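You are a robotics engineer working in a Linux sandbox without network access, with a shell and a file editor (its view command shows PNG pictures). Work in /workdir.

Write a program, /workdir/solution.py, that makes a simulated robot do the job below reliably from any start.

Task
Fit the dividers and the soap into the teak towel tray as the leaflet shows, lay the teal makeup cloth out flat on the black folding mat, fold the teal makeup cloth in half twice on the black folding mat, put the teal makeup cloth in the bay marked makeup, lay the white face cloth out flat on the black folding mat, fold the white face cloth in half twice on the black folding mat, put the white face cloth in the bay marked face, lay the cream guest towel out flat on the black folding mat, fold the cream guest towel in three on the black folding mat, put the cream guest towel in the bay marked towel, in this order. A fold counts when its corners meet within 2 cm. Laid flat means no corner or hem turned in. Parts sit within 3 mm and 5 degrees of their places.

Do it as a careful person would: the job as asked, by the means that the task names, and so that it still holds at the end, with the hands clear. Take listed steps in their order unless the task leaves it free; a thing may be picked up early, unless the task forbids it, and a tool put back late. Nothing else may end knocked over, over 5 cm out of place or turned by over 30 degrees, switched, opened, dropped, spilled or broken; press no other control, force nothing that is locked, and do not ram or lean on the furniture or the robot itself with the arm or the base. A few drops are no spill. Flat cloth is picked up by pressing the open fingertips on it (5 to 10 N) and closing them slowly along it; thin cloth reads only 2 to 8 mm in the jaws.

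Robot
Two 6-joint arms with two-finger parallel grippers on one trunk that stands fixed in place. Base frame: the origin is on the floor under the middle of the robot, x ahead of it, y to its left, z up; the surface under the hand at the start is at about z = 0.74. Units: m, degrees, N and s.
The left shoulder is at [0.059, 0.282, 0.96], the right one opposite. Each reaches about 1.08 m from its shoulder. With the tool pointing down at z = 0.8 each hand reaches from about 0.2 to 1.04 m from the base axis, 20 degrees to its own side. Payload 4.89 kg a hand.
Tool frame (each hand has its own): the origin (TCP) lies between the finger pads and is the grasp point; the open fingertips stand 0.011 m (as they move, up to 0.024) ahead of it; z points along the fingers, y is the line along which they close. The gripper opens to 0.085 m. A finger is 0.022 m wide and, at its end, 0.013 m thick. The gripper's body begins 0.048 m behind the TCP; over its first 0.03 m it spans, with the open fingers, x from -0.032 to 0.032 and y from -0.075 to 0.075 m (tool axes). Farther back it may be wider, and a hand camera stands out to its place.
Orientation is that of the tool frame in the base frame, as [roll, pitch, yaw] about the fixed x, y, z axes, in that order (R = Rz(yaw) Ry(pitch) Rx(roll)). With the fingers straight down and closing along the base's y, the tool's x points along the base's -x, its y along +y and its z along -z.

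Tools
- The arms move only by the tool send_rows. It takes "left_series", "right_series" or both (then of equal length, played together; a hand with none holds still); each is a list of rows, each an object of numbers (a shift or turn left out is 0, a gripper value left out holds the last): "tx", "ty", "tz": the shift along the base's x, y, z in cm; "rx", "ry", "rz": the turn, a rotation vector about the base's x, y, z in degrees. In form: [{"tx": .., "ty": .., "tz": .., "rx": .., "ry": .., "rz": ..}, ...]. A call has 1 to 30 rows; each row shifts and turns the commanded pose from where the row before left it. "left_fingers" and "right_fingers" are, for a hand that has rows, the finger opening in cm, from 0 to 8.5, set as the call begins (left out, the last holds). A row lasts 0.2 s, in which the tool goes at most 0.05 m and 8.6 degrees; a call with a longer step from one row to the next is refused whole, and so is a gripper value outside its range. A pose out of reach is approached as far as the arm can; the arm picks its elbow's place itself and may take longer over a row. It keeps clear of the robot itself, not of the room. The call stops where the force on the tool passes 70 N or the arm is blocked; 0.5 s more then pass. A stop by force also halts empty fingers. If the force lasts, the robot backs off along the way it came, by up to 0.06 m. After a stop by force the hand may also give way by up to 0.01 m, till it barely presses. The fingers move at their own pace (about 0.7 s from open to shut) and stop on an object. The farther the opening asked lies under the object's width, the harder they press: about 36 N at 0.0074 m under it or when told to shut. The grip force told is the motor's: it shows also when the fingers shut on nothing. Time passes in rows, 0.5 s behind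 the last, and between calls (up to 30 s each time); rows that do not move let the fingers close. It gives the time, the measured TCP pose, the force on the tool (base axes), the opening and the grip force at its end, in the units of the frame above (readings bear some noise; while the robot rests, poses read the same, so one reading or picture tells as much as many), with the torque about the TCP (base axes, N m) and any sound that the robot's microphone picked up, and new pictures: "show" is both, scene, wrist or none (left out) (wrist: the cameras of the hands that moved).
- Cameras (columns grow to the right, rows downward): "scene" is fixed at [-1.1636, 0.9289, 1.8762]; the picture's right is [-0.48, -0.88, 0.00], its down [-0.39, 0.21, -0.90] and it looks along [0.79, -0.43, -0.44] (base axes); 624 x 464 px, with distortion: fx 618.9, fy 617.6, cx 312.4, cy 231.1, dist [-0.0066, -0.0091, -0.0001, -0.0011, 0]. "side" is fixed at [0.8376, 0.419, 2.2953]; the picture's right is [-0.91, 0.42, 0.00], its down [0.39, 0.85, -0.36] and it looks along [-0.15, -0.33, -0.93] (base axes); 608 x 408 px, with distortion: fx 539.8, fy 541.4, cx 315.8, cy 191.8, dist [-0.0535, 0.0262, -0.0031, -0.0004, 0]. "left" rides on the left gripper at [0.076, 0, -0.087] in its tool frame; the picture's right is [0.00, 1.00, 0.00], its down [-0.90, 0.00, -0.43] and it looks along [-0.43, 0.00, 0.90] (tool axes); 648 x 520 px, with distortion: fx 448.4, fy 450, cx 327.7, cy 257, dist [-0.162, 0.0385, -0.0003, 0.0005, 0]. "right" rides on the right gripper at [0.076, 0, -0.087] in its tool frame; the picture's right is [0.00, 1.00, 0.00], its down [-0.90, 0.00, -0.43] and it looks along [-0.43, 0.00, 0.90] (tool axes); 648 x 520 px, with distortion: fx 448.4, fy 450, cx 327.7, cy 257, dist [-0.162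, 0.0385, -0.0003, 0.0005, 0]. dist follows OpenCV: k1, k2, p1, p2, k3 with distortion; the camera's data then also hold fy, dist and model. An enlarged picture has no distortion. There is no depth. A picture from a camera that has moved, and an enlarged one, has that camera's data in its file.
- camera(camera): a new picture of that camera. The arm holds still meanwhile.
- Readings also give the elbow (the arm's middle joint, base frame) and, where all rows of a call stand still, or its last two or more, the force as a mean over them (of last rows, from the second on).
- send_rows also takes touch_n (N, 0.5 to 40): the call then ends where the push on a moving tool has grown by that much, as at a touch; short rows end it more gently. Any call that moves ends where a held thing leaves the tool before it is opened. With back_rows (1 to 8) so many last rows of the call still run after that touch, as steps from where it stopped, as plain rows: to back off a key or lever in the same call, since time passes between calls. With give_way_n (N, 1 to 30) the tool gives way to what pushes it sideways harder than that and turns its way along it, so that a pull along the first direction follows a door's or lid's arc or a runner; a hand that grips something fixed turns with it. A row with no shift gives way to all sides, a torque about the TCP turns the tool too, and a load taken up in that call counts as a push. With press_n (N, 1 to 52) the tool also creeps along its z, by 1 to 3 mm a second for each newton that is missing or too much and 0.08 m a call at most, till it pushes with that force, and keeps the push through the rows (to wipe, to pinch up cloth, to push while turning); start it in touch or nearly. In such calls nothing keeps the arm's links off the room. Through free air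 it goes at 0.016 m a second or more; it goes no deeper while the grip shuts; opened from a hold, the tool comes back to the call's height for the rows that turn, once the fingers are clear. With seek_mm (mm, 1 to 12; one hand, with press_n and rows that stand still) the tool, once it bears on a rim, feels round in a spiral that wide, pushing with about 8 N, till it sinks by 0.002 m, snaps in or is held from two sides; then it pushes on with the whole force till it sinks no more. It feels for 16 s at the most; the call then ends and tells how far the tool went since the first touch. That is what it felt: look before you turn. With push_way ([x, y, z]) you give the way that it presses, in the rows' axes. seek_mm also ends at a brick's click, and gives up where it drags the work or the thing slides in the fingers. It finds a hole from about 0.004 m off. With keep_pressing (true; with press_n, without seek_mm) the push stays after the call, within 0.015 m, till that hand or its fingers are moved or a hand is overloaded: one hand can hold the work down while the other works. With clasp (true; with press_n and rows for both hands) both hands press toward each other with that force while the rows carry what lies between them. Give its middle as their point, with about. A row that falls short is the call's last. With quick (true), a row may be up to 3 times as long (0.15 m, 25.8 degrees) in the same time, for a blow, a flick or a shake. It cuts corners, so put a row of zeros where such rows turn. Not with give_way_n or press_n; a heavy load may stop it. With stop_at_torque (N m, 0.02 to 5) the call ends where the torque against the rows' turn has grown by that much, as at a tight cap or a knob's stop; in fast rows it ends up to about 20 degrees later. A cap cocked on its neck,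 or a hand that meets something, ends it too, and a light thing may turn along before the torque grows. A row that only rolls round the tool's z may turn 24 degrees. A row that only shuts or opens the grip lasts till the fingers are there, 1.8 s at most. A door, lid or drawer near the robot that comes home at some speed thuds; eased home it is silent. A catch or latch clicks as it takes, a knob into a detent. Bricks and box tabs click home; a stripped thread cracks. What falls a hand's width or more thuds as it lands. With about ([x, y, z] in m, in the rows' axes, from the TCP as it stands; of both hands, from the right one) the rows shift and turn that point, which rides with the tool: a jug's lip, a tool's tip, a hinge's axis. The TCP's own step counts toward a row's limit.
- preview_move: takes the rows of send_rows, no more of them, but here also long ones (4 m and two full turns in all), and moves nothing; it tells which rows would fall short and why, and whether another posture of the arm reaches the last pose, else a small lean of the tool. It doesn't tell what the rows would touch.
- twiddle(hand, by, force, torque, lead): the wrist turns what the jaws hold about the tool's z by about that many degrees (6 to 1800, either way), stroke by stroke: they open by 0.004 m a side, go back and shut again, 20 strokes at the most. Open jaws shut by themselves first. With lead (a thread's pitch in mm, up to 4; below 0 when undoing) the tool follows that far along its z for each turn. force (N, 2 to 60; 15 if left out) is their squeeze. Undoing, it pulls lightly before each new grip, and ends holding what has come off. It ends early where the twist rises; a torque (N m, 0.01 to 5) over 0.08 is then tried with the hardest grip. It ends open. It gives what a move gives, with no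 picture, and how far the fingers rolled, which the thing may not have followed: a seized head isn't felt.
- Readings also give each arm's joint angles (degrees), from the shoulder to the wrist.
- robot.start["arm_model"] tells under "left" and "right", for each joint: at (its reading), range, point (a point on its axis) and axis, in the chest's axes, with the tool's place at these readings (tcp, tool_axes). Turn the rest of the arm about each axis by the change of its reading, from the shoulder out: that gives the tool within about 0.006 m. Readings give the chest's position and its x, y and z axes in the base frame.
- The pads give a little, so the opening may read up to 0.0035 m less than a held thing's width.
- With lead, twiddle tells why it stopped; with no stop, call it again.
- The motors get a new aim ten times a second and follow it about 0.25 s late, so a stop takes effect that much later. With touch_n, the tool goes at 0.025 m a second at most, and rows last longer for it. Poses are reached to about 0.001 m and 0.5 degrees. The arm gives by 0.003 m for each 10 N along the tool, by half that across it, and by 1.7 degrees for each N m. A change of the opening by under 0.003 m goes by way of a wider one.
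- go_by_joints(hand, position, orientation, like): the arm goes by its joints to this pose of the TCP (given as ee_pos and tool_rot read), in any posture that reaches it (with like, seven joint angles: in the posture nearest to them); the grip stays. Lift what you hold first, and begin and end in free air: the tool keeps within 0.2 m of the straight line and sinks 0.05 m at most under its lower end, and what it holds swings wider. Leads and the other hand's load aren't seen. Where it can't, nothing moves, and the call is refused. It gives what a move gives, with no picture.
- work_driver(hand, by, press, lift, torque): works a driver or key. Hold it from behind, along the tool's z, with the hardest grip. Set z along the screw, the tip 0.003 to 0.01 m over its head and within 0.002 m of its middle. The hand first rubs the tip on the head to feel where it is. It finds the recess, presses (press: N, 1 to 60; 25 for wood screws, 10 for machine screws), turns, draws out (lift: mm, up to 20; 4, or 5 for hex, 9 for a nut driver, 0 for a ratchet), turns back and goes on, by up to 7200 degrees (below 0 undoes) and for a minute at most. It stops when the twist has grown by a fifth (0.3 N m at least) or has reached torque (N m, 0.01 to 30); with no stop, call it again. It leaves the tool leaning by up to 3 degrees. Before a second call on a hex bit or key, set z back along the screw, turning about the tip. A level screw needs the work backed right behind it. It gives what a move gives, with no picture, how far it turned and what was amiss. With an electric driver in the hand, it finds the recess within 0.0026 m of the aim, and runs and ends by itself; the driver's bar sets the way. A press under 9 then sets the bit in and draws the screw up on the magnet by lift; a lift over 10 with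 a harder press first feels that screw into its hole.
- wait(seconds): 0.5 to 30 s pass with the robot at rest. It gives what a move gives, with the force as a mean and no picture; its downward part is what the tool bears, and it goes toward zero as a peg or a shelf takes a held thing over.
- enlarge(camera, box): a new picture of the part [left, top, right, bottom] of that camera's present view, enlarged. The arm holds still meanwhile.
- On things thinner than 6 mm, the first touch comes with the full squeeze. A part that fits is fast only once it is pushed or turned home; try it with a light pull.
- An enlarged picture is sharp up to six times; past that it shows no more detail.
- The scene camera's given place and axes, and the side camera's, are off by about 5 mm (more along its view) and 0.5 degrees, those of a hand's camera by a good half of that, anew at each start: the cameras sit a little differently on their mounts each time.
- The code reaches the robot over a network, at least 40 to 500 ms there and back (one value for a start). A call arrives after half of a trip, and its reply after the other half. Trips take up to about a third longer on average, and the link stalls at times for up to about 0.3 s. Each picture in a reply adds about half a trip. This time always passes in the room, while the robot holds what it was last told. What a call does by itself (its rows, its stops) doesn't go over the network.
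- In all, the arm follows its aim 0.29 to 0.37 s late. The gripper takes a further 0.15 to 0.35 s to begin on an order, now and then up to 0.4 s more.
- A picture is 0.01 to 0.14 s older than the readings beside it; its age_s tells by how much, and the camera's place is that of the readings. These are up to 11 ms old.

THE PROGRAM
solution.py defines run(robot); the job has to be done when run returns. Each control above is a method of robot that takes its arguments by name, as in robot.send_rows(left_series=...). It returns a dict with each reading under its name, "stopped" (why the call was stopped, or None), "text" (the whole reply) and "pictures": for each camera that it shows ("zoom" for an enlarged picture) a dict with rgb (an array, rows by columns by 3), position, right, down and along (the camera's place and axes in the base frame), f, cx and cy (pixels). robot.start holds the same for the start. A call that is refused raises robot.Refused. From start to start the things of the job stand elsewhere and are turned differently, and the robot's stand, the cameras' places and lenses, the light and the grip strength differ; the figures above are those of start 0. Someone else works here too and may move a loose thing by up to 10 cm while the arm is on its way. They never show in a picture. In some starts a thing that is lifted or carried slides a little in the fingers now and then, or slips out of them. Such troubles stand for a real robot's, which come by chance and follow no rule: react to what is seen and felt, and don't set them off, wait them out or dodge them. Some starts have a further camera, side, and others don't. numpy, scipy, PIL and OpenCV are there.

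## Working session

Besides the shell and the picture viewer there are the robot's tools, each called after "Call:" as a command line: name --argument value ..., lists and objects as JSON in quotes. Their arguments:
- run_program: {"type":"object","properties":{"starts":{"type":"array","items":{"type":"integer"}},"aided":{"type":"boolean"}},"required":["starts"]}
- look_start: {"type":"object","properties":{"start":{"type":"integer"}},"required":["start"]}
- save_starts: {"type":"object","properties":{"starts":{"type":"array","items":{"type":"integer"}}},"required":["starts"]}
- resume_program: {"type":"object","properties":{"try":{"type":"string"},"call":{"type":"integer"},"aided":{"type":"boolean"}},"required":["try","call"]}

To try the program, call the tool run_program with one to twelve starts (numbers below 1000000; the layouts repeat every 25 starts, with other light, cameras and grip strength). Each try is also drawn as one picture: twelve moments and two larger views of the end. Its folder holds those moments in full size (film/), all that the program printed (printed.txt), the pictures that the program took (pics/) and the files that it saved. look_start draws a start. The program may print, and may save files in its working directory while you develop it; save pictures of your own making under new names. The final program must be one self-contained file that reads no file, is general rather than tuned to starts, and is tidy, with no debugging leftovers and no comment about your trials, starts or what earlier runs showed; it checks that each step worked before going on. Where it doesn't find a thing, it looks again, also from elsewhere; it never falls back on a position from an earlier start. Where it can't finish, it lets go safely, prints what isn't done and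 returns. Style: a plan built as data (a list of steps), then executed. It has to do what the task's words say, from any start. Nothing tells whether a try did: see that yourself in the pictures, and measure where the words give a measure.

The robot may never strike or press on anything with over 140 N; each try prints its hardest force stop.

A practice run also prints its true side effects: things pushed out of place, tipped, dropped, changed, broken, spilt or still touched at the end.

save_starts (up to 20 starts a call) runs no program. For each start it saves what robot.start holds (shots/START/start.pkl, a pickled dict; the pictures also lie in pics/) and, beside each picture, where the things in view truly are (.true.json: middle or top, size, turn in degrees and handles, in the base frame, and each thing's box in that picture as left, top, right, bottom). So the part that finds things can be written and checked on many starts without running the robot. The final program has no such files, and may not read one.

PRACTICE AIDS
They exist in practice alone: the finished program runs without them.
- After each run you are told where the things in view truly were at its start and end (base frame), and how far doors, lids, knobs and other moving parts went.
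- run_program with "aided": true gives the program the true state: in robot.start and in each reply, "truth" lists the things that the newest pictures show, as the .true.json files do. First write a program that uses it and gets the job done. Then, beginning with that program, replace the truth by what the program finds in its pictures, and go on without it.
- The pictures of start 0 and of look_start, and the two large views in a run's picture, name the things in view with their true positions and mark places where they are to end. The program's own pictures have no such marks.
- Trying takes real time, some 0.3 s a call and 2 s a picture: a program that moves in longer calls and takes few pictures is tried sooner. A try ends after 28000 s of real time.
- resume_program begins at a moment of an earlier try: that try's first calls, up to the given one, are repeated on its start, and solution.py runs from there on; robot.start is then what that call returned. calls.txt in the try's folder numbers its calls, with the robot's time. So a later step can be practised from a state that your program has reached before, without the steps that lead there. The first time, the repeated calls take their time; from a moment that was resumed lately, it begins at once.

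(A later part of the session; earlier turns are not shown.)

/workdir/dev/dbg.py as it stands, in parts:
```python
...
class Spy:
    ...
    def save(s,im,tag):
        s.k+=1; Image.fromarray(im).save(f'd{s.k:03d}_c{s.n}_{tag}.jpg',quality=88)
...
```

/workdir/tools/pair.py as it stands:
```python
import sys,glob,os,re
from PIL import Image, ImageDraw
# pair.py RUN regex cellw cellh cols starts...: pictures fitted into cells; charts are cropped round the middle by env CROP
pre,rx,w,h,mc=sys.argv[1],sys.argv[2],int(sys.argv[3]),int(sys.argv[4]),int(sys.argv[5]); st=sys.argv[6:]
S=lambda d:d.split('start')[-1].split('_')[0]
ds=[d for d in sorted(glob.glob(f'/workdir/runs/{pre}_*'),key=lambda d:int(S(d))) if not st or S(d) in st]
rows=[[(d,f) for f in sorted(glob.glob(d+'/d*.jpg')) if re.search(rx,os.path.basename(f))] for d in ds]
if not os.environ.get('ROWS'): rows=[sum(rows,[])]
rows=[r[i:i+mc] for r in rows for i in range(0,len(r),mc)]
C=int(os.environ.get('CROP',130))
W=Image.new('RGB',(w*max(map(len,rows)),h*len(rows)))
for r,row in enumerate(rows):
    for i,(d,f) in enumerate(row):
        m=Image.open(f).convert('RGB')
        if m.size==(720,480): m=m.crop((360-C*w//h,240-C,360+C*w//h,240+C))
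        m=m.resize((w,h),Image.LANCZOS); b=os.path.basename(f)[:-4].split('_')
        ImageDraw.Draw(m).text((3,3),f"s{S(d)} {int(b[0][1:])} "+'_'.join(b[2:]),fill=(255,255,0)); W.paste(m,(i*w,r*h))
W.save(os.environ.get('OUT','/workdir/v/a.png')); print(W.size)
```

View /workdir/v/b.png

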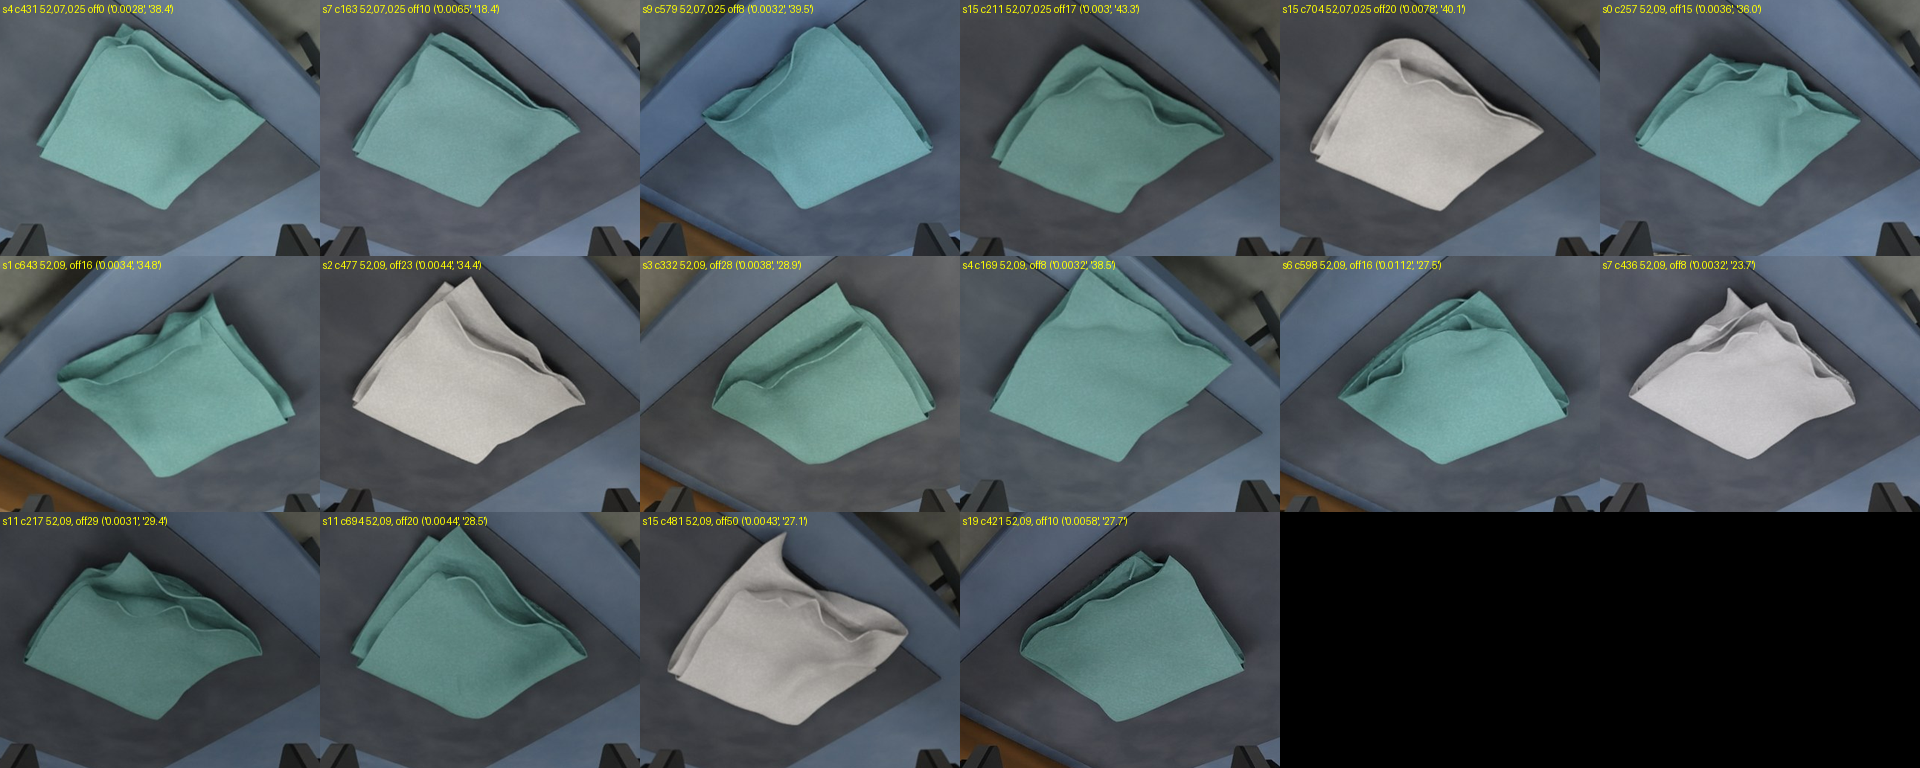

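View /workdir/v/a.png

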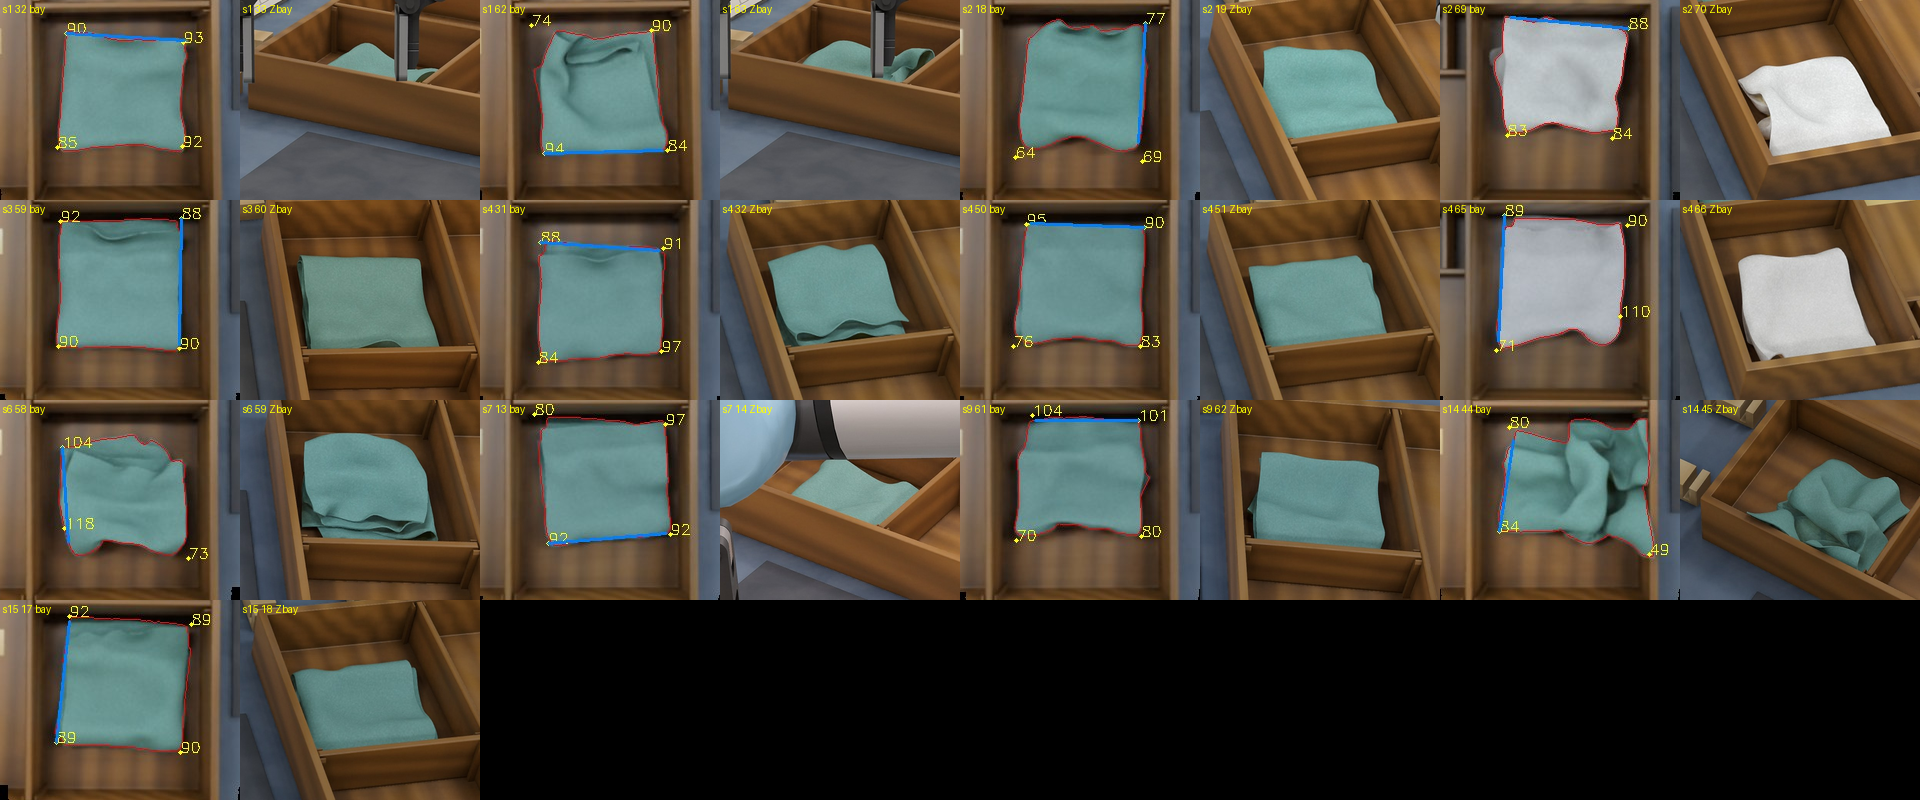

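```bash
cd /workdir; for s in 0 1 2 3 4 6 7 9 14 15 19; do awk -v s=$s '/^# closed/{c=$0} /^# pinched 0.0[56]8/{print "s" s, c, $0} /^# BAY/{print "     ",$0}' runs/022_start$s/log.txt | sed "s/'right', //g; s/# //g" | cut -c1-200; done; echo; grep -n "^# P\|^# STATE\|CLOTH" runs/022_start0/log.txt | cut -c1-130 | sed -n 18,48p; ls runs/022_start0/d*.jpg | sed 's/.*\///' | tr '\n' ' ' | cut -c1-1500
```

```text
s1 closed [(0.0074, 32.9)] pinched 0.058 [(0.0074, 32.9, 3)]
      BAY [102.521 117.711 114.371 123.942] [4.138 5.125 0.859 5.256] [2.5   2.154 0.277 3.194] 0.005 [-7.952  1.826]
s1 closed [(0.0036, 34.4)] pinched 0.058 [(0.0036, 34.4, 3)]
s1 closed [(0.0063, 28.5)] pinched 0.068 [(0.0063, 28.5, 3)]
      BAY [117.06  112.133 116.883 125.947] [ 2.08   6.011 12.649  0.994] [ 2.557  1.639 12.232  3.765] 0.039 [-6.406 -0.775]
s2 closed [(0.0116, 34.5)] pinched 0.058 [(0.0116, 34.5, 3)]
      BAY [112.346 116.77  119.738 124.798] [ 3.814  6.188  1.594 11.564] [ 4.888  3.184 13.131  3.783] 0.012041594578792296 [-15.828   3.834]
s2 closed [(0.0041, 34.7)] pinched 0.058 [(0.0041, 34.7, 3)]
      BAY [105.69  131.048 106.838 111.658] [3.839 6.11  9.997 9.375] [0.913 6.477 6.704 3.331] 0.011 [-25.665  -0.176]
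s3 closed [(0.0072, 16.9)] pinched 0.058 [(0.008, 5.5, 3)]
      BAY [130.371 121.531 124.784 121.015] [1.963 1.105 3.641 2.279] [1.54  6.171 1.981 0.534] 0.023 [-16.685  -0.517]
s4 closed [(0.0035, 38.8)] pinched 0.058 [(0.0035, 38.8, 3)]
s4 closed [(0.0036, 39.3)] pinched 0.068 [(0.0036, 39.3, 3)]
s4 closed [(0.0034, 38.9)] pinched 0.058 [(0.0034, 38.9, 3)]
s4 closed [(0.0093, 36.6)] pinched 0.068 [(0.0093, 36.6, 3)]
      BAY [102.803 122.162 119.795 123.975] [1.74  3.083 2.36  2.568] [2.104 4.097 4.095 6.024] 0.018439088914585774 [1.031 0.585]
s4 closed [(0.0064, 26.5)] pinched 0.058 [(0.0064, 26.5, 3)]
      BAY [112.603 118.856 116.61  126.687] [2.734 2.65  1.844 5.529] [0.505 2.288 0.813 4.864] 0.0 [-17.684   1.09 ]
s4 closed [(0.0062, 25.3)] pinched 0.058 [(0.0062, 25.3, 3)]
      BAY [106.229 122.439 126.303 123.105] [ 2.438  2.973  2.193 13.773] [ 0.425  6.25  10.842  1.843] 0.0 [-22.067   1.503]
s6 closed [(0.005, 7.6)] pinched 0.058 [(0.0038, 27.6, 3)]
s6 closed [(0.014, 27.9)] pinched 0.068 [(0.014, 27.9, 3)]
      BAY [106.432 126.773 104.639 123.146] [ 1.081 12.05   3.989  9.64 ] [ 7.732 15.945 13.783  2.902] 0.029698484809834995 [-7.116  2.477]
s7 closed [(0.0046, 39.8)] pinched 0.058 [(0.0046, 39.8, 3)]
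      BAY [109.56  129.819 129.056 123.074] [1.946 2.26  3.155 1.315] [ 3.261  1.47  11.951  3.702] 0.006 [-21.111   4.349]
s7 closed [(0.0038, 40.2)] pinched 0.058 [(0.0038, 40.2, 3)]
s7 closed [(0.0086, 5.1)] pinched 0.068 [(0.0036, 40.2, 3)]
s9 closed [(0.0036, 39.7)] pinched 0.058 [(0.0036, 39.7, 3)]
s9 closed [(0.0038, 40.0)] pinched 0.068 [(0.0038, 40.0, 3)]
s9 closed [(0.0044, 40.0)] pinched 0.058 [(0.0044, 40.0, 3)]
      BAY [108.002 119.748 112.829 127.403] [ 9.251  3.011  7.407 10.338] [1.823 4.905 8.264 0.571] 0.005656854249492381 [-27.154   1.192]
s14 closed [(0.0101, 25.9)] pinched 0.058 [(0.0101, 25.9, 3)]
s15 closed [(0.0071, 26.0)] pinched 0.058 [(0.0071, 26.0, 3)]
      BAY [128.043 124.261 127.639 123.656] [1.555 1.729 2.971 2.233] [2.201 6.565 3.912 5.451] 0.018681541692269404 [-16.871   4.201]
s19 closed [(0.0039, 37.1)] pinched 0.058 [(0.0039, 37.1, 3)]
s19 closed [(0.0038, 44.2)] pinched 0.068 [(0.0038, 44.2, 3)]

347:# P 476 s, failed: fold the teal makeup cloth in half again: a fingertip is caught
376:# P 515 s, failed: fold the teal makeup cloth in half again: folded, its sides are 118, 125, 139, 128 mm and its layers 15 mm 
380:# CLOTH teal makeup cloth
383:# STATE None 0.253 [119.515 123.649 133.8   127.534] [184.377 171.804] [2.147 3.319 1.247 0.989] [ 3.359  2.536 16.664  3.395]
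398:# STATE part 0.25 [126.558 120.203 129.328 124.162] [174.326 179.43 ] [3.058 1.675 1.432 1.702] [ 5.823  2.566  3.522 11.688] 
413:# STATE part 0.326 [195.277 133.297 119.612 200.088] [283.584 152.035] [22.089  3.013  5.781 16.75 ] [60.436  6.37  12.233  1.
428:# STATE part 0.577 [187.675 147.296 231.459 197.004] [245.042 292.378] [34.312 47.45   9.648 36.207] [20.291  0.705  7.926 28.
447:# STATE whole 0.908 [225.496 231.513 247.047 247.825] [322.05  350.004] [ 4.179  5.705 14.276  9.901] [ 0.824  4.341  8.821 12
463:# STATE whole 0.954 [244.857 248.286 239.819 238.923] [341.843 345.295] [3.638 1.479 2.755 4.748] [1.037 3.316 2.506 0.775] [-
479:# STATE whole 0.968 [246.28  242.888 244.934 246.713] [344.277 349.234] [3.037 3.934 2.481 3.505] [8.024 2.278 2.658 1.115] [-
480:# P 682 s, done: lay the teal makeup cloth out flat (6 moves, sides 246, 243, 245, 247 mm, corners rounded by 8, 2, 3, 1 mm, 9
500:# P 722 s, done: fold the teal makeup cloth in half (sides 245, 124, 246, 125 mm)
528:# P 760 s, failed: fold the teal makeup cloth in half again: folded, its sides are 138, 125, 117, 135 mm and its layers 27 mm 
532:# CLOTH teal makeup cloth
535:# STATE None 0.265 [137.718 124.509 116.943 135.267] [181.385 181.636] [10.904  7.437  2.311  1.137] [ 7.655 10.727  4.388  3.
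550:# STATE part 0.275 [128.621 124.628 149.145 126.857] [190.963 183.07 ] [8.907 2.165 8.449 1.751] [17.798  1.341  6.891  6.202]
565:# STATE part 0.519 [177.365 153.97  271.675 167.364] [255.864 287.431] [18.935  6.612 25.02   3.255] [ 7.63  22.537  9.608 30.
580:# STATE part 0.58 [242.427 185.868 232.133 121.608] [297.832 262.223] [ 6.319 14.315 20.245  1.364] [ 7.696 14.523  2.296  1.2
596:# STATE whole 0.887 [205.23  244.591 244.238 246.232] [343.063 320.927] [ 4.084 17.214  5.704  3.09 ] [5.3   1.914 6.326 8.227
612:# STATE whole 0.963 [243.99  239.958 249.072 247.593] [349.231 344.097] [2.463 4.553 2.092 2.521] [11.003  0.613  9.789  4.238
628:# STATE whole 0.965 [246.442 241.84  245.39  246.971] [345.384 348.014] [2.143 3.348 2.096 3.808] [4.286 9.283 0.474 4.064] [1
644:# STATE whole 0.965 [245.807 242.154 247.488 246.031] [348.972 345.024] [3.187 4.107 3.037 1.974] [ 9.201  0.377  8.203 11.117
654:# P    stopped in row 5 (left hand): the held thing left the tool; the commanded pose is now the measured one
661:# STATE whole 0.704 [231.052 237.133 260.421 131.42 ] [325.008 278.753] [3.164 3.182 5.297 7.989] [ 7.451  3.591  4.665 10.529
671:# P    stopped in row 4 (right hand): the held thing left the tool; the commanded pose is now the measured one
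675:# PREVIEW left hand would fall short: row 1, 2, 3 (row 1: the arm would meet the other arm; short by 0.039 m and 0.0 degrees; 
679:# STATE whole 0.413 [229.511 113.589 258.43  107.712] [302.152 227.613] [25.513  0.802  3.891  2.396] [ 4.73   0.481 13.843  5
689:# P    stopped in row 7 (left hand): the held thing left the tool; the commanded pose is now the measured one
696:# STATE whole 0.377 [ 38.539 261.974  80.631 250.843] [270.131 254.484] [0. 0. 0. 0.] [0. 0. 0. 0.] [20.344 47.816]
706:# P    stopped in row 5 (left hand): the held thing left the tool; the commanded pose is now the measured one
713:# STATE whole 0.431 [213.102 155.389  94.796 288.592] [326.364 184.037] [14.025 18.273  2.199  8.579] [41.934  9.382  2.793  7
d001_c110_heap.jpg d002_c112_heap.jpg d003_c121_drag.jpg d004_c135_stretch.jpg d005_c148_whole.jpg d006_c162_part.jpg d007_c175_whole.jpg d008_c186_whole.jpg d009_c201_whole.jpg d010_c212_whole.jpg d011_c214_flat.jpg d012_c227_fold1.jpg d013_c229_fold1.jpg d014_c231_fold1.jpg d015_c242_fold1.jpg d016_c257_fold2.jpg d017_c258_Zfolded.jpg d018_c260_inspect.jpg d019_c265_heap.jpg d020_c275_part.jpg d021_c285_part.jpg d022_c295_part.jpg d023_c308_whole.jpg d024_c319_whole.jpg d025_c330_whole.jpg d026_c332_flat.jpg d027_c345_fold1.jpg d028_c347_fold1.jpg d029_c349_fold1.jpg d030_c362_fold2.jpg d031_c364_fold2.jpg d032_c365_Zfolded.jpg d033_c367_inspect.jpg d034_c372_heap.jpg d035_c382_part.jpg d036_c392_part.jpg d037_c402_part.jpg d038_c413_whole.jpg d039_c424_whole.jpg d040_c435_whole.jpg d041_c446_whole.jpg d042_c457_fail.jpg d043_c468_fail.jpg d044_c479_fail.jpg d045_c490_fail.jpg d046_c501_fail.jpg d047_c512_fail.jpg d048_c523_fail.jpg d049_c534_fail.jpg d050_c547_fail.jpg d051_c560_fail.jpg d052_c571_fail.jpg d053_c582_fail.jpg d054_c595_fail.jpg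 d055_c604_drag.jpg d056_c615_fail.jpg d057_c628_fail.jpg d058_c630_fail.jpg d059_c643_fail.jpg d060_c657_heap.jpg d061_c667_fail.jpg d062_c678_fail.jpg d063_c693_fail.jpg d064_c704_fail.jpg d065_c715_fail.jpg d066_c728_fail.jpg d067_c739_fail.jpg d068_c741_fail.jpg d069_c752_fail.jpg 
```

```bash
cd /workdir; sed -n 644,712p runs/022_start0/log.txt | sed 's/stops so far.*//' | cut -c1-250; CROP=200 python tools/pair.py 022 'd04[1-4]|d05[3-8]|d06[0-2]|d069' 270 200 7 0
```

```text
# STATE whole 0.965 [245.807 242.154 247.488 246.031] [348.972 345.024] [3.187 4.107 3.037 1.974] [ 9.201  0.377  8.203 11.117] [10.251 40.096]
# plan False True
# spread [ 0.729 -0.152] [0.729 0.093] 0.246 0.25 90 {'right': 0, 'left': -180} [-1. -0.] [1, 1, 1, 1, 1, 1]
447 t=957.5 (2) 12 {'left_fingers': 3.4, 'right_fingers': 3.4} L [0.7183,0.0678,0.8265] [-178,0,90] F[0.2,-1.0,-0.1] w0.0342 g0.2 R [0.7154,-0.1257,0.8281] [179,0,-90] F[0.5,-0.6,-0.3] w0.034 g0.1 
448 t=958.8 (2) 3  L [0.7186,0.0688,0.7727] [-178,0,90] F[0.1,0.7,-0.6] w0.0342 g0.1 R [0.7155,-0.1244,0.7714] [178,0,-90] F[0.6,0.3,0.0] w0.034 g0.2 
449 t=960.3 (3) 4 {'press_n': 7} L [0.7181,0.0682,0.7667] [-178,0,90] F[-0.3,-0.2,9.1] w0.0349 g1.5 R [0.7161,-0.1245,0.7666] [178,0,-90] F[3.4,1.4,9.8] w0.0349 g2.7 
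450 t=962.7 (6) 4 {'left_fingers': 0, 'right_fingers': 0, 'press_n': 7} L [0.7171,0.0676,0.772] [-178,0,90] F[-3.9,-1.8,8.1] w0.0022 g35.1 R [0.7139,-0.1238,0.7684] [178,0,-90] F[-4.7,1.5,6.1] w0.0025 g35.8 
# closed [('left', 0.0022, 35.1), ('right', 0.0025, 35.8)]
# pinched 0.034 [('left', 0.0022, 35.1, 2), ('right', 0.0025, 35.8, 2)]
451 t=964.1 (3) 12  L [0.6736,0.0666,0.8657] [-180,0,90] F[0.5,-0.1,-1.6] w0.0 g29.3 R [0.6714,-0.115,0.863] [179,2,-90] F[0.7,0.3,-1.5] w0.0011 g35.9 stopped in row 5 (left hand): the held thing left the tool; the commanded pose is now the measured 
# P    stopped in row 5 (left hand): the held thing left the tool; the commanded pose is now the measured one
452 t=965.8 (3) 7  L [0.6031,0.0227,0.8697] [180,0,90] F[-0.9,0.7,0.1] w0.0 g28.8 R [0.6021,-0.155,0.8669] [-179,0,-90] F[-0.7,-0.2,0.4] w0.0 g28.5 stopped in row 6 (right hand): the held thing left the tool; the commanded pose is now the measured on
453 t=967.3 (1) 1 {'left_fingers': 1.5, 'right_fingers': 1.5} L [0.6044,0.0227,0.8694] [180,0,90] F[0.3,-0.1,0.6] w0.0149 g0.1 R [0.6028,-0.1553,0.8657] [-179,0,-90] F[-0.5,0.8,-1.3] w0.015 g0.0 
454 t=968.4 (1) 2  L [0.6026,0.022,0.9233] [180,0,90] F[-0.8,0.4,-0.2] w0.0149 g0.1 
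455 t=969.5 (1) 2  R [0.6018,-0.1542,0.9232] [-179,0,-90] F[0.0,0.4,0.0] w0.015 g0.1 
456 t=972.6 (2) 12 {'right_fingers': 8.5} L [0.3998,0.3915,1.0452] [180,0,120] F[-0.1,1.0,-0.3] w0.0149 g0.1 R [0.6583,-0.0306,1.1366] [-180,-14,180] F[0.5,0.2,-1.1] w0.0851 g0.0 
457 camera {'camera': 'right'}
# STATE whole 0.704 [231.052 237.133 260.421 131.42 ] [325.008 278.753] [3.164 3.182 5.297 7.989] [ 7.451  3.591  4.665 10.529] [14.184 66.374]
# plan False True
# spread [0.714 0.087] [0.49 0.09] 0.224 0.25 180 {'right': 0, 'left': -180} [-1. -0.] [1, 1, 1, 1, 1, 1]
458 t=979.2 (4) 23 {'left_fingers': 3.4, 'right_fingers': 3.4} L [0.5124,0.0777,0.8272] [-179,2,180] F[0.1,0.4,-0.1] w0.034 g0.0 R [0.6924,0.0771,0.8278] [178,4,0] F[-0.2,0.0,0.2] w0.0338 g0.1 
459 t=980.5 (1) 3  L [0.5127,0.0791,0.7727] [-178,2,180] F[0.2,0.1,0.4] w0.034 g0.0 R [0.6926,0.0771,0.773] [179,4,0] F[0.6,-0.1,0.1] w0.0338 g0.1 
460 t=982.0 (3) 4 {'press_n': 7} L [0.5127,0.0789,0.7669] [-178,2,180] F[-2.8,1.2,10.0] w0.0344 g2.0 R [0.6916,0.0776,0.7673] [179,4,0] F[-2.5,-2.5,9.8] w0.0343 g0.9 
461 t=984.4 (5) 4 {'left_fingers': 0, 'right_fingers': 0, 'press_n': 7} L [0.5133,0.0767,0.7707] [-178,2,-180] F[-1.4,-4.9,9.8] w0.0066 g35.8 R [0.693,0.0702,0.7682] [177,4,-1] F[-1.9,-20.1,8.2] w0.0027 g35.3 
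# closed [('left', 0.0066, 35.8), ('right', 0.0027, 35.3)]
# pinched 0.034 [('left', 0.0066, 35.8, 2), ('right', 0.0027, 35.3, 4)]
462 t=985.9 (4) 4  L [0.5185,0.0205,0.902] [-180,4,-180] F[5.9,0.8,-4.6] w0.0022 g36.3 R [0.6868,0.0237,0.9034] [-179,5,1] F[0.3,0.2,-0.8] w0.0 g26.5 stopped in row 4 (right hand): the held thing left the tool; the commanded pose is now the measured 
# P    stopped in row 4 (right hand): the held thing left the tool; the commanded pose is now the measured one
463 t=989.2 (5) 9  L [0.5103,-0.07,0.8087] [180,6,-180] F[4.8,4.4,-0.5] w0.0022 g35.8 R [0.6771,-0.0676,0.809] [180,6,1] F[0.8,-0.2,-0.2] w0.0 g26.5 
464 t=991.2 (3) 1 {'left_fingers': 1.72, 'right_fingers': 1.5} L [0.5099,-0.0703,0.8086] [180,6,-180] F[0.2,-0.2,-0.2] w0.0166 g0.1 R [0.6772,-0.0675,0.8087] [180,6,1] F[-0.4,0.1,-0.2] w0.0149 g0.2 
465 t=992.3 (1) 3  L [0.5081,-0.0716,0.8761] [-180,6,180] F[0.2,0.2,0.5] w0.0166 g0.0 
# PREVIEW left hand would fall short: row 1, 2, 3 (row 1: the arm would meet the other arm; short by 0.039 m and 0.0 degrees; no clear posture reaches the last pose from here; it does with the tool turned by [0.0, -15.0, 0.0] degrees about the base a
466 t=993.7 (1) 3  R [0.6836,-0.0664,0.9228] [-180,6,1] F[-0.2,0.0,0.0] w0.0149 g0.1 
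467 t=999.1 (3) 23 {'left_fingers': 8.5} L [0.6429,-0.0002,1.1361] [-179,-13,180] F[0.0,-0.2,0.0] w0.0848 g0.0 R [0.4002,-0.4924,1.0445] [180,0,-120] F[0.8,0.5,0.1] w0.0149 g0.0 
468 camera {'camera': 'left'}
# STATE whole 0.413 [229.511 113.589 258.43  107.712] [302.152 227.613] [25.513  0.802  3.891  2.396] [ 4.73   0.481 13.843  5.171] [11.845 40.216]
# plan False True
# spread [ 0.472 -0.11 ] [ 0.723 -0.059] 0.256 0.25 12 {'right': 0, 'left': -180} [-1. -0.] [1, 1, 1, 1, 1, 1]
469 t=1006.1 (3) 22 {'left_fingers': 3.4, 'right_fingers': 3.4} L [0.6952,-0.0511,0.8293] [-178,0,12] F[-0.4,0.0,0.4] w0.0343 g0.0 R [0.4982,-0.0921,0.8264] [179,0,-168] F[0.1,-0.1,-0.6] w0.0338 g0.1 
470 t=1007.4 (1) 3  L [0.6972,-0.0507,0.7719] [-178,0,12] F[0.6,0.0,-0.3] w0.0343 g0.1 R [0.5007,-0.0924,0.7722] [178,0,-168] F[0.2,0.2,-0.2] w0.0338 g0.1 
471 t=1008.9 (3) 4 {'press_n': 7} L [0.6973,-0.0512,0.7676] [-178,0,12] F[-2.2,0.4,7.7] w0.0348 g1.2 R [0.5007,-0.0924,0.7671] [178,0,-168] F[-1.6,-2.1,10.1] w0.0338 g0.6 
472 t=1011.2 (7) 4 {'left_fingers': 0, 'right_fingers': 0, 'press_n': 7} L [0.6981,-0.0504,0.769] [-178,0,12] F[0.2,2.4,7.6] w0.0025 g36.1 R [0.5003,-0.0906,0.7685] [178,0,-168] F[-1.1,4.3,6.8] w0.0018 g35.8 
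# closed [('left', 0.0025, 36.1), ('right', 0.0018, 35.8)]
# pinched 0.034 [('left', 0.0025, 36.1, 2), ('right', 0.0018, 35.8, 2)]
473 t=1013.2 (6) 17  L [0.6906,0.0219,0.9613] [179,-1,19] F[0.6,0.5,1.0] w0.0 g29.9 R [0.5154,-0.0417,0.9585] [-179,2,-161] F[0.1,1.1,-0.6] w0.0018 g36.1 stopped in row 7 (left hand): the held thing left the tool; the commanded pose is now the measur
# P    stopped in row 7 (left hand): the held thing left the tool; the commanded pose is now the measured one
474 t=1015.9 (5) 10  L [0.6822,-0.0384,0.806] [-180,0,19] F[-0.4,0.0,-0.2] w0.0 g29.2 R [0.5071,-0.1001,0.8054] [180,0,-161] F[0.6,0.4,1.2] w0.0018 g35.8 
475 t=1017.2 (2) 1 {'left_fingers': 1.5, 'right_fingers': 1.68} L [0.6822,-0.0384,0.8058] [-180,0,19] F[0.2,-0.2,-0.9] w0.0146 g0.1 R [0.5071,-0.1002,0.8053] [180,0,-161] F[-0.3,-1.0,-0.8] w0.0169 g0.2 
476 t=1018.5 (2) 3  L [0.6813,-0.0367,0.9226] [180,0,19] F[0.1,0.2,0.5] w0.0146 g0.0 
477 t=1019.8 (2) 3  R [0.508,-0.1013,0.9276] [180,0,-161] F[-0.4,0.0,-0.1] w0.0169 g0.1 
478 t=1023.2 (3) 13 {'right_fingers': 8.5} L [0.4029,0.3875,1.0441] [-180,0,120] F[0.2,-0.1,-0.1] w0.0146 g0.1 R [0.6576,-0.0302,1.1339] [-180,-15,180] F[0.3,-0.4,0.5] w0.0852 g0.0 
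479 camera {'camera': 'right'}
# STATE whole 0.377 [ 38.539 261.974  80.631 250.843] [270.131 254.484] [0. 0. 0. 0.] [0. 0. 0. 0.] [20.344 47.816]
# plan False True
# spread [ 0.565 -0.144] [0.699 0.03 ] 0.22 None 51 {'right': 0, 'left': -180} [-0.992  0.129] [1, 1, 1, 1, 1, 1]
480 t=1027.0 (2) 11 {'left_fingers': 3.4, 'right_fingers': 3.4} L [0.6782,0.0196,0.83] [-178,0,51] F[-0.1,-0.5,-0.4] w0.0341 g0.0 R [0.5692,-0.1194,0.8274] [179,0,-129] F[0.3,-0.1,0.1] w0.0343 g0.1 
481 t=1028.3 (2) 3  L [0.6793,0.0196,0.7728] [-179,0,51] F[1.2,-0.2,0.4] w0.0341 g0.5 R [0.5677,-0.118,0.771] [179,0,-129] F[1.0,-0.8,-0.4] w0.0343 g0.0 
482 t=1029.8 (3) 4 {'press_n': 7} L [0.6794,0.0191,0.7682] [-178,0,51] F[-0.2,0.2,9.0] w0.0344 g2.0 R [0.5676,-0.1182,0.7675] [178,0,-129] F[-1.9,-2.5,8.4] w0.0349 g1.2 
483 t=1032.0 (5) 4 {'left_fingers': 0, 'right_fingers': 0, 'press_n': 7} L [0.6791,0.02,0.7697] [-179,0,51] F[-3.3,0.3,6.7] w0.0021 g35.5 R [0.5673,-0.117,0.7695] [178,0,-129] F[0.8,1.5,7.4] w0.0102 g35.8 
# closed [('left', 0.0021, 35.5), ('right', 0.0102, 35.8)]
# pinched 0.034 [('left', 0.0021, 35.5, 2), ('right', 0.0102, 35.8, 2)]
484 t=1033.5 (5) 16  L [0.6322,0.0492,0.8939] [180,0,51] F[-0.5,0.0,1.1] w0.0001 g29.4 R [0.5247,-0.0786,0.8938] [180,1,-129] F[5.1,3.0,-2.4] w0.0025 g36.0 stopped in row 5 (left hand): the held thing left the tool; the commanded pose is now the meas
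# P    stopped in row 5 (left hand): the held thing left the tool; the commanded pose is now the measured one
485 t=1035.6 (4) 7  L [0.6499,-0.0083,0.8073] [-180,0,51] F[0.7,-1.1,0.8] w0.0001 g28.9 R [0.5429,-0.1347,0.8082] [-180,0,-129] F[1.6,2.7,-0.2] w0.0025 g35.8 
486 t=1036.9 (2) 1 {'left_fingers': 1.51, 'right_fingers': 1.75} L [0.6499,-0.0082,0.8072] [-180,0,51] F[0.1,-0.6,0.6] w0.0147 g0.1 R [0.5434,-0.1364,0.8072] [-180,0,-129] F[-0.1,-0.2,0.0] w0.0172 g0.1 
487 t=1038.2 (1) 3  L [0.6489,-0.0067,0.9238] [180,0,51] F[-1.6,0.4,0.4] w0.0147 g0.1 
488 t=1039.6 (1) 3  R [0.5409,-0.1321,0.9236] [180,0,-129] F[-0.1,0.0,0.3] w0.0172 g0.1 
489 t=1042.5 (2) 11 {'right_fingers': 8.5} L [0.3997,0.3967,1.0419] [180,0,120] F[-0.2,0.9,-0.2] w0.0147 g0.1 R [0.6488,-0.0251,1.1365] [-180,-14,-180] F[0.8,-0.4,0.4] w0.0849 g0.0 
490 camera {'camera': 'right'}
(1890, 400)
```

View /workdir/v/a.png

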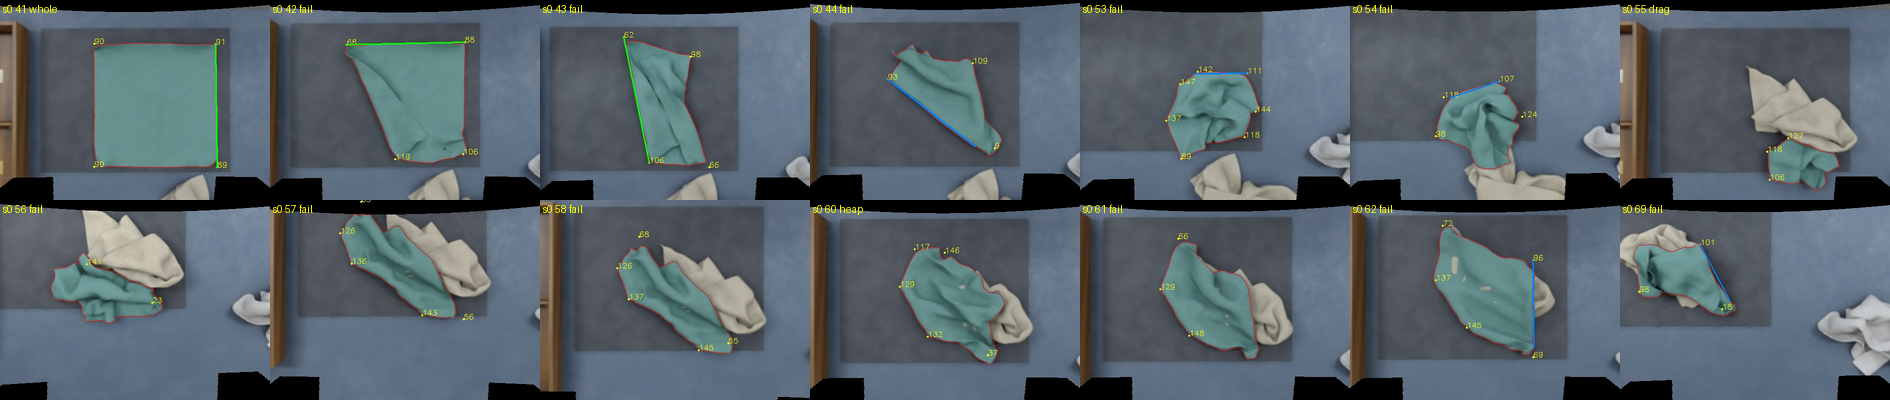

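```bash
cd /workdir; for d in runs/0{12,13,14,15,16,17,18,19,20,21,22}_start*; do [ -f $d/log.txt ] || continue; n=$(grep -c "^[0-9].*held thing left" $d/log.txt); p=$(grep -c "^# pinched" $d/log.txt); f=$(grep -c "^[0-9].*passed its limit" $d/log.txt); echo "$d $p $n $f"; done | awk '{split($1,a,"/"); r=substr(a[2],1,3); P[r]+=$2; if($3>1||$4>0) print a[2],"pinches",$2,"lost",$3,"forcestops",$4} END{for(r in P) print r,P[r]}' | sort | column -c 200; grep -n "passed its limit" runs/022_start0/log.txt | cut -c1-260; python - <<'EOF'
import glob,re,numpy as np
# force and height at the end of each closing call
rows=[]
for d in sorted(glob.glob('/workdir/runs/022_start*')):
    L=list(open(d+'/log.txt'))
    for i,l in enumerate(L):
        if l.startswith('# closed'):
            for m in re.finditer(r"([LR]) \[([^\]]*)\] \[([^\]]*)\] F\[([^\]]*)\] w([\d.e-]+) g([\d.e-]+)",L[i-1]):
                rows.append((float(m[2].split(',')[2]),float(m[4].split(',')[2]),float(m[5]),float(m[6])))
r=np.array(rows); print(len(r),np.quantile(r,[.05,.25,.5,.75,.95,.99],axis=0).round(4))
EOF
```

```text
809:554 t=1193.0 (6) 19  L [0.5964,-0.0683,0.9441] [179,-5,82] F[9.4,11.1,-15.1] w0.002 g35.7 stops so far: 1, the hardest at 79 N stopped in row 7 (left hand): the force on the tool passed its limit at 79 N (the readings are from after the stop); the commande
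810:# P    stopped in row 7 (left hand): the force on the tool passed its limit at 79 N (the readings are from after the stop); the commanded pose is now the measured one
1032 [[7.6810e-01 5.4000e+00 1.5000e-03 7.4000e+00]
 [7.6850e-01 6.5000e+00 2.2000e-03 2.8600e+01]
 [7.6900e-01 7.3000e+00 2.5000e-03 3.4700e+01]
 [7.7030e-01 8.0000e+00 3.2000e-03 3.9600e+01]
 [7.7370e-01 9.3000e+00 7.2000e-03 4.3900e+01]
 [7.7560e-01 1.0745e+01 1.0700e-02 4.4200e+01]]bash: column: command not found
```

```bash
cd /workdir; for d in runs/0{12,13,14,15,16,17,18,19,20,21,22}_start*; do [ -f $d/log.txt ] || continue; n=$(grep -c "^[0-9].*held thing left" $d/log.txt); p=$(grep -c "^# pinched" $d/log.txt); f=$(grep -c "^[0-9].*passed its limit" $d/log.txt); echo "$d $p $n $f"; done | awk '{split($1,a,"/"); r=substr(a[2],1,3); P[r]+=$2; if($3>1||$4>0) printf "%s p%d lost%d stops%d; ", a[2],$2,$3,$4} END{print ""; for(r in P) printf "%s:%d ", r,P[r]}'; echo; grep -h "^[0-9].*held thing left" runs/022_start{4,9,11,15}/log.txt | cut -c1-230;  grep -n "^[0-9].*held thing left\|^[0-9].*passed its limit\|# smooth" runs/021_start11/log.txt | cut -c1-200
```

```text
013_start4 p0 lost0 stops1; 016_start1 p15 lost2 stops0; 017_start19 p34 lost2 stops0; 020_start6 p21 lost2 stops1; 021_start11 p25 lost10 stops3; 021_start15 p4 lost0 stops1; 021_start3 p19 lost0 stops1; 021_start6 p27 lost1 stops1; 021_start9 p32 lost3 stops1; 022_start0 p55 lost27 stops1; 022_start4 p43 lost2 stops0; 
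020:288 021:294 012:76 022:588 013:0 014:0 015:0 016:154 017:355 
62 t=123.5 (1) 15 {'touch_n': 12} R [0.6868,-0.3724,0.84] [-180,-7,-90] F[1.2,0.3,-0.6] w0.0 g30.5 stopped in row 1 (right hand): the held thing left the tool; the commanded pose is now the measured one
330 t=764.8 (5) 4 {'right_fingers': 0, 'press_n': 7} R [0.7419,-0.3475,0.7817] [179,0,-90] F[-0.2,-0.8,12.4] w0.0107 g31.6 stopped in row 1 (right hand): the held thing left the tool; the commanded pose is now the measured one
125 t=234.5 (3) 4 {'left_fingers': 0, 'press_n': 7} L [0.5624,0.0835,0.7699] [178,0,140] F[0.8,2.5,5.9] w0.0041 g40.0 stopped in row 1 (left hand): the held thing left the tool; the commanded pose is now the measured one
717 t=1634.5 (8) 17  L [0.5987,0.0714,1.0375] [180,0,113] F[-0.4,0.3,-0.1] w0.0002 g22.8 R [0.6677,-0.0963,1.0379] [-180,0,-67] F[-1.3,1.6,2.7] w0.0025 g29.0 stopped in row 13 (left hand): the held thing left the tool; the command
463 t=1044.0 (5) 3 {'right_fingers': np.float64(3.83), 'press_n': 7} R [0.7427,-0.0618,0.7665] [178,0,-90] F[1.8,0.0,6.6] w0.0385 g2.6 stopped in row 3 (right hand): the held thing left the tool; the commanded pose is now the meas
280:# smooth [0.62  0.086] 6 [array([43.558, -1.449, -1.378]), array([43.558,  1.449,  1.378])]
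283:190 t=354.3 (4) 4 {'press_n': 12, 'keep_pressing': True} R [0.4512,-0.073,0.7688] [-180,2,-136] F[0.5,-0.5,0.9] w0.0 g23.0 stops so far: 1, the hardest at 70 N stopped in row 4 (right hand): the f
291:# smooth [0.62  0.086] 6 [array([43.477, -1.451, -1.376]), array([43.477,  1.451,  1.376])]
294:198 t=372.0 (3) 4 {'press_n': 12, 'keep_pressing': True} R [0.4515,-0.074,0.7684] [180,2,-137] F[0.0,-0.1,-3.5] w0.0 g23.8 stops so far: 2, the hardest at 70 N stopped in row 4 (right hand): the f
317:# smooth [0.59  0.094] 6 [array([60.447, -0.986, -1.74 ]), array([60.447,  1.973,  3.48 ])]
320:217 t=414.4 (4) 4 {'press_n': 12, 'keep_pressing': True} R [0.4759,-0.1063,0.7689] [180,4,-120] F[0.7,0.7,0.5] w0.0 g22.9 stops so far: 3, the hardest at 70 N stopped in row 4 (right hand): the fo
328:# smooth [0.592 0.093] 6 [array([59.742, -1.008, -1.728]), array([59.742,  2.016,  3.455])]
335:# smooth [ 0.646 -0.148] 6 [array([-34.313,   1.652,  -1.127]), array([-34.313,  -3.304,   2.255])]
360:# smooth [0.606 0.088] 2.5 [array([43.524, -2.9  , -2.755]), array([43.524,  2.9  ,  2.755])]
367:# smooth [0.364 0.104] 2.5 [array([-46.395,   0.   ,   0.   ]), array([-46.395,  -1.379,   1.448])]
374:# smooth [ 0.611 -0.145] 2.5 [array([-44.184,   1.434,  -1.394]), array([-44.184,  -1.434,   1.394])]
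557:# smooth [ 0.363 -0.159] 6 [array([47.322, -1.356, -1.47 ]), array([47.322,  2.712,  2.941])]
574:409 t=890.2 (5) 18  L [0.5282,0.0089,0.8786] [179,0,23] F[-0.5,0.2,0.0] w0.0002 g23.2 R [0.3853,-0.0516,0.8779] [-180,3,-157] F[4.0,2.7,-4.2] w0.002 g29.2 stops so far: 3, the hardest at 70 N stop
589:419 t=913.7 (6) 16  L [0.4211,0.008,1.0325] [180,13,117] F[-1.9,-0.5,1.3] w0.0003 g20.8 R [0.4583,-0.0647,1.0291] [-180,13,-63] F[-2.2,-0.8,1.2] w0.0 g0.1 stops so far: 3, the hardest at 70 N stop
604:429 t=934.0 (6) 15  L [0.5237,-0.0042,0.9665] [180,16,62] F[-0.4,-0.6,-0.8] w0.0001 g23.2 R [0.4846,-0.0707,0.9585] [180,16,-119] F[0.2,0.9,-3.2] w0.0017 g28.7 stops so far: 3, the hardest at 70 N
621:441 t=962.1 (8) 16  L [0.4812,0.0208,1.0315] [179,16,107] F[-1.4,-0.2,0.4] w0.0001 g23.7 R [0.5029,-0.0472,1.0247] [180,20,-73] F[-0.6,-1.3,0.3] w0.0 g22.8 stops so far: 3, the hardest at 70 N sto
636:451 t=982.6 (6) 6  L [0.3783,0.0782,0.9363] [179,0,108] F[-3.9,0.0,1.4] w0.0001 g18.9 R [0.4423,-0.1247,0.9445] [-179,1,-72] F[-2.1,-0.3,1.1] w0.0 g23.3 stops so far: 3, the hardest at 70 N stoppe
653:463 t=1008.5 (5) 23  L [0.5392,0.0157,0.9402] [-179,0,-143] F[0.3,-0.6,0.0] w0.0 g23.5 stops so far: 3, the hardest at 70 N stopped in row 6 (left hand): the held thing left the tool; the commande
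670:475 t=1032.0 (7) 24  L [0.467,0.0816,1.035] [179,1,107] F[-1.2,0.4,0.1] w0.0 g23.5 stops so far: 3, the hardest at 70 N stopped in row 8 (left hand): the held thing left the tool; the commanded po
687:487 t=1056.2 (8) 24  L [0.5322,0.0479,1.0592] [-179,1,-162] F[-0.5,-0.7,0.6] w0.0 g23.9 stops so far: 3, the hardest at 70 N stopped in row 8 (left hand): the held thing left the tool; the command
704:499 t=1079.9 (7) 29  L [0.5323,0.0175,1.048] [180,0,152] F[-0.5,-0.6,0.3] w0.0 g13.5 stops so far: 3, the hardest at 70 N stopped in row 8 (left hand): the held thing left the tool; the commanded 
719:509 t=1096.8 (8) 28  L [0.5304,0.0245,1.0099] [180,0,162] F[1.2,-0.4,0.1] w0.0003 g0.1 stops so far: 3, the hardest at 70 N stopped in row 7 (left hand): the held thing left the tool; the commande
```

```bash
cd /workdir; sed -n 557,575p runs/021_start11/log.txt | sed 's/stops so far.*//' | cut -c1-220; python - <<'EOF'
from PIL import Image,ImageDraw
import glob
fs=[glob.glob(f'/workdir/runs/022_start0/d0{k}_*')[0] for k in (41,42,43,44,45,47)]+[glob.glob(f'/workdir/runs/021_start11/d0{k}_*')[0] for k in (31,32,33,34,35,37)]
W=Image.new('RGB',(1920,640))
for i,f in enumerate(fs):
    m=Image.open(f).convert('RGB').crop((360-170,240-160,360+170,240+180)).resize((320,320),Image.LANCZOS); ImageDraw.Draw(m).text((3,3),f[-28:],fill=(255,255,0)); W.paste(m,(i%6*320,i//6*320))
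W.save('/workdir/v/a.png')
EOF
```

```text
# smooth [ 0.363 -0.159] 6 [array([47.322, -1.356, -1.47 ]), array([47.322,  2.712,  2.941])]
397 t=865.5 (2) 14 {'left_fingers': 0, 'right_fingers': 0} L [0.5171,0.0069,0.8164] [180,-2,-133] F[0.4,-0.6,0.5] w0.0 g22.9 R [0.4098,-0.1086,0.8198] [-180,4,-133] F[-0.3,0.2,0.2] w0.0 g23.4 
398 t=866.9 (1) 3  L [0.5196,0.0101,0.7717] [-180,-2,-133] F[0.0,-0.2,0.0] w0.0 g23.7 R [0.4086,-0.1088,0.7719] [180,4,-133] F[0.3,-0.3,0.8] w0.0 g23.6 
399 t=868.7 (3) 4 {'press_n': 12, 'keep_pressing': True} L [0.5199,0.0099,0.7683] [-179,-2,-133] F[-3.2,2.4,10.9] w0.0 g22.9 
400 t=870.1 (2) 3 {'press_n': 6} R [0.4085,-0.1089,0.7685] [180,4,-133] F[-18.5,-10.1,55.8] w0.0 g23.6 
401 t=873.1 (6) 11 {'press_n': 6} R [0.3578,-0.1666,0.7688] [-180,6,-132] F[14.2,16.5,5.8] w0.0 g23.5 
402 t=874.4 (2) 2  L [0.5209,0.0113,0.813] [-180,-2,-133] F[-0.7,-0.4,-0.6] w0.0 g23.5 R [0.3544,-0.1684,0.8157] [-180,5,-133] F[11.9,12.8,-2.8] w0.0 g23.0 
403 t=878.0 (4) 14 {'right_fingers': 8.5} L [0.4005,0.3844,1.045] [180,0,120] F[0.2,0.0,-0.3] w0.0 g23.4 R [0.5262,-0.0407,1.1359] [180,-16,-180] F[0.0,-0.4,-0.1] w0.0855 g0.1 
404 camera {'camera': 'right'}
# STATE iron 0.53 [273.898 144.99  117.653 259.052] [267.897 253.62 ] [11.082  3.998 19.294  8.872] [31.342 12.248  0.979 13.067] [-21.745  24.221]
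# spread [0.53  0.069] [ 0.337 -0.008] 0.208 None 23 {'right': 0, 'left': -180} [ 0.988 -0.154] {'second': 'across', 'w2': 0.044, 'w2b': 0.042, 'inset2': 0.006, 'w3': 0.058, 'flip': False, 'low': 0.008, 'inset': 0.036, '
405 t=882.7 (2) 13 {'left_fingers': 3.4, 'right_fingers': 3.4} L [0.5156,0.0563,0.8254] [179,0,23] F[0.0,0.5,-0.8] w0.034 g0.0 R [0.3652,-0.0064,0.8281] [-178,2,-157] F[0.1,-0.5,-0.8] w0.0337 g0.1 
406 t=884.3 (2) 3  L [0.5117,0.0541,0.7727] [178,0,23] F[0.2,-0.5,-0.1] w0.034 g0.0 R [0.3668,-0.0089,0.771] [-178,2,-157] F[-0.5,0.6,0.0] w0.0337 g0.1 
407 t=885.9 (3) 4 {'press_n': 7} L [0.5115,0.0539,0.7666] [178,0,23] F[-1.4,1.1,7.6] w0.034 g0.9 R [0.3667,-0.0085,0.7671] [-178,2,-157] F[-1.1,-2.3,9.8] w0.0337 g0.4 
408 t=888.5 (7) 4 {'left_fingers': 0, 'right_fingers': 0, 'press_n': 7} L [0.5134,0.0501,0.7683] [178,0,23] F[3.3,-9.3,2.9] w0.0022 g28.8 R [0.3669,-0.0087,0.7683] [-179,2,-157] F[-6.2,-5.3,13.7] w0.002 g28.7 
# closed [('left', 0.0022, 28.8), ('right', 0.002, 28.7)]
# pinched 0.034 [('left', 0.0022, 28.8, 2), ('right', 0.002, 28.7, 2)]
409 t=890.2 (5) 18  L [0.5282,0.0089,0.8786] [179,0,23] F[-0.5,0.2,0.0] w0.0002 g23.2 R [0.3853,-0.0516,0.8779] [-180,3,-157] F[4.0,2.7,-4.2] w0.002 g29.2 
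# TROUBLE stopped in row 5 (left hand): the held thing left the tool; the commanded pose is now the measured one
```

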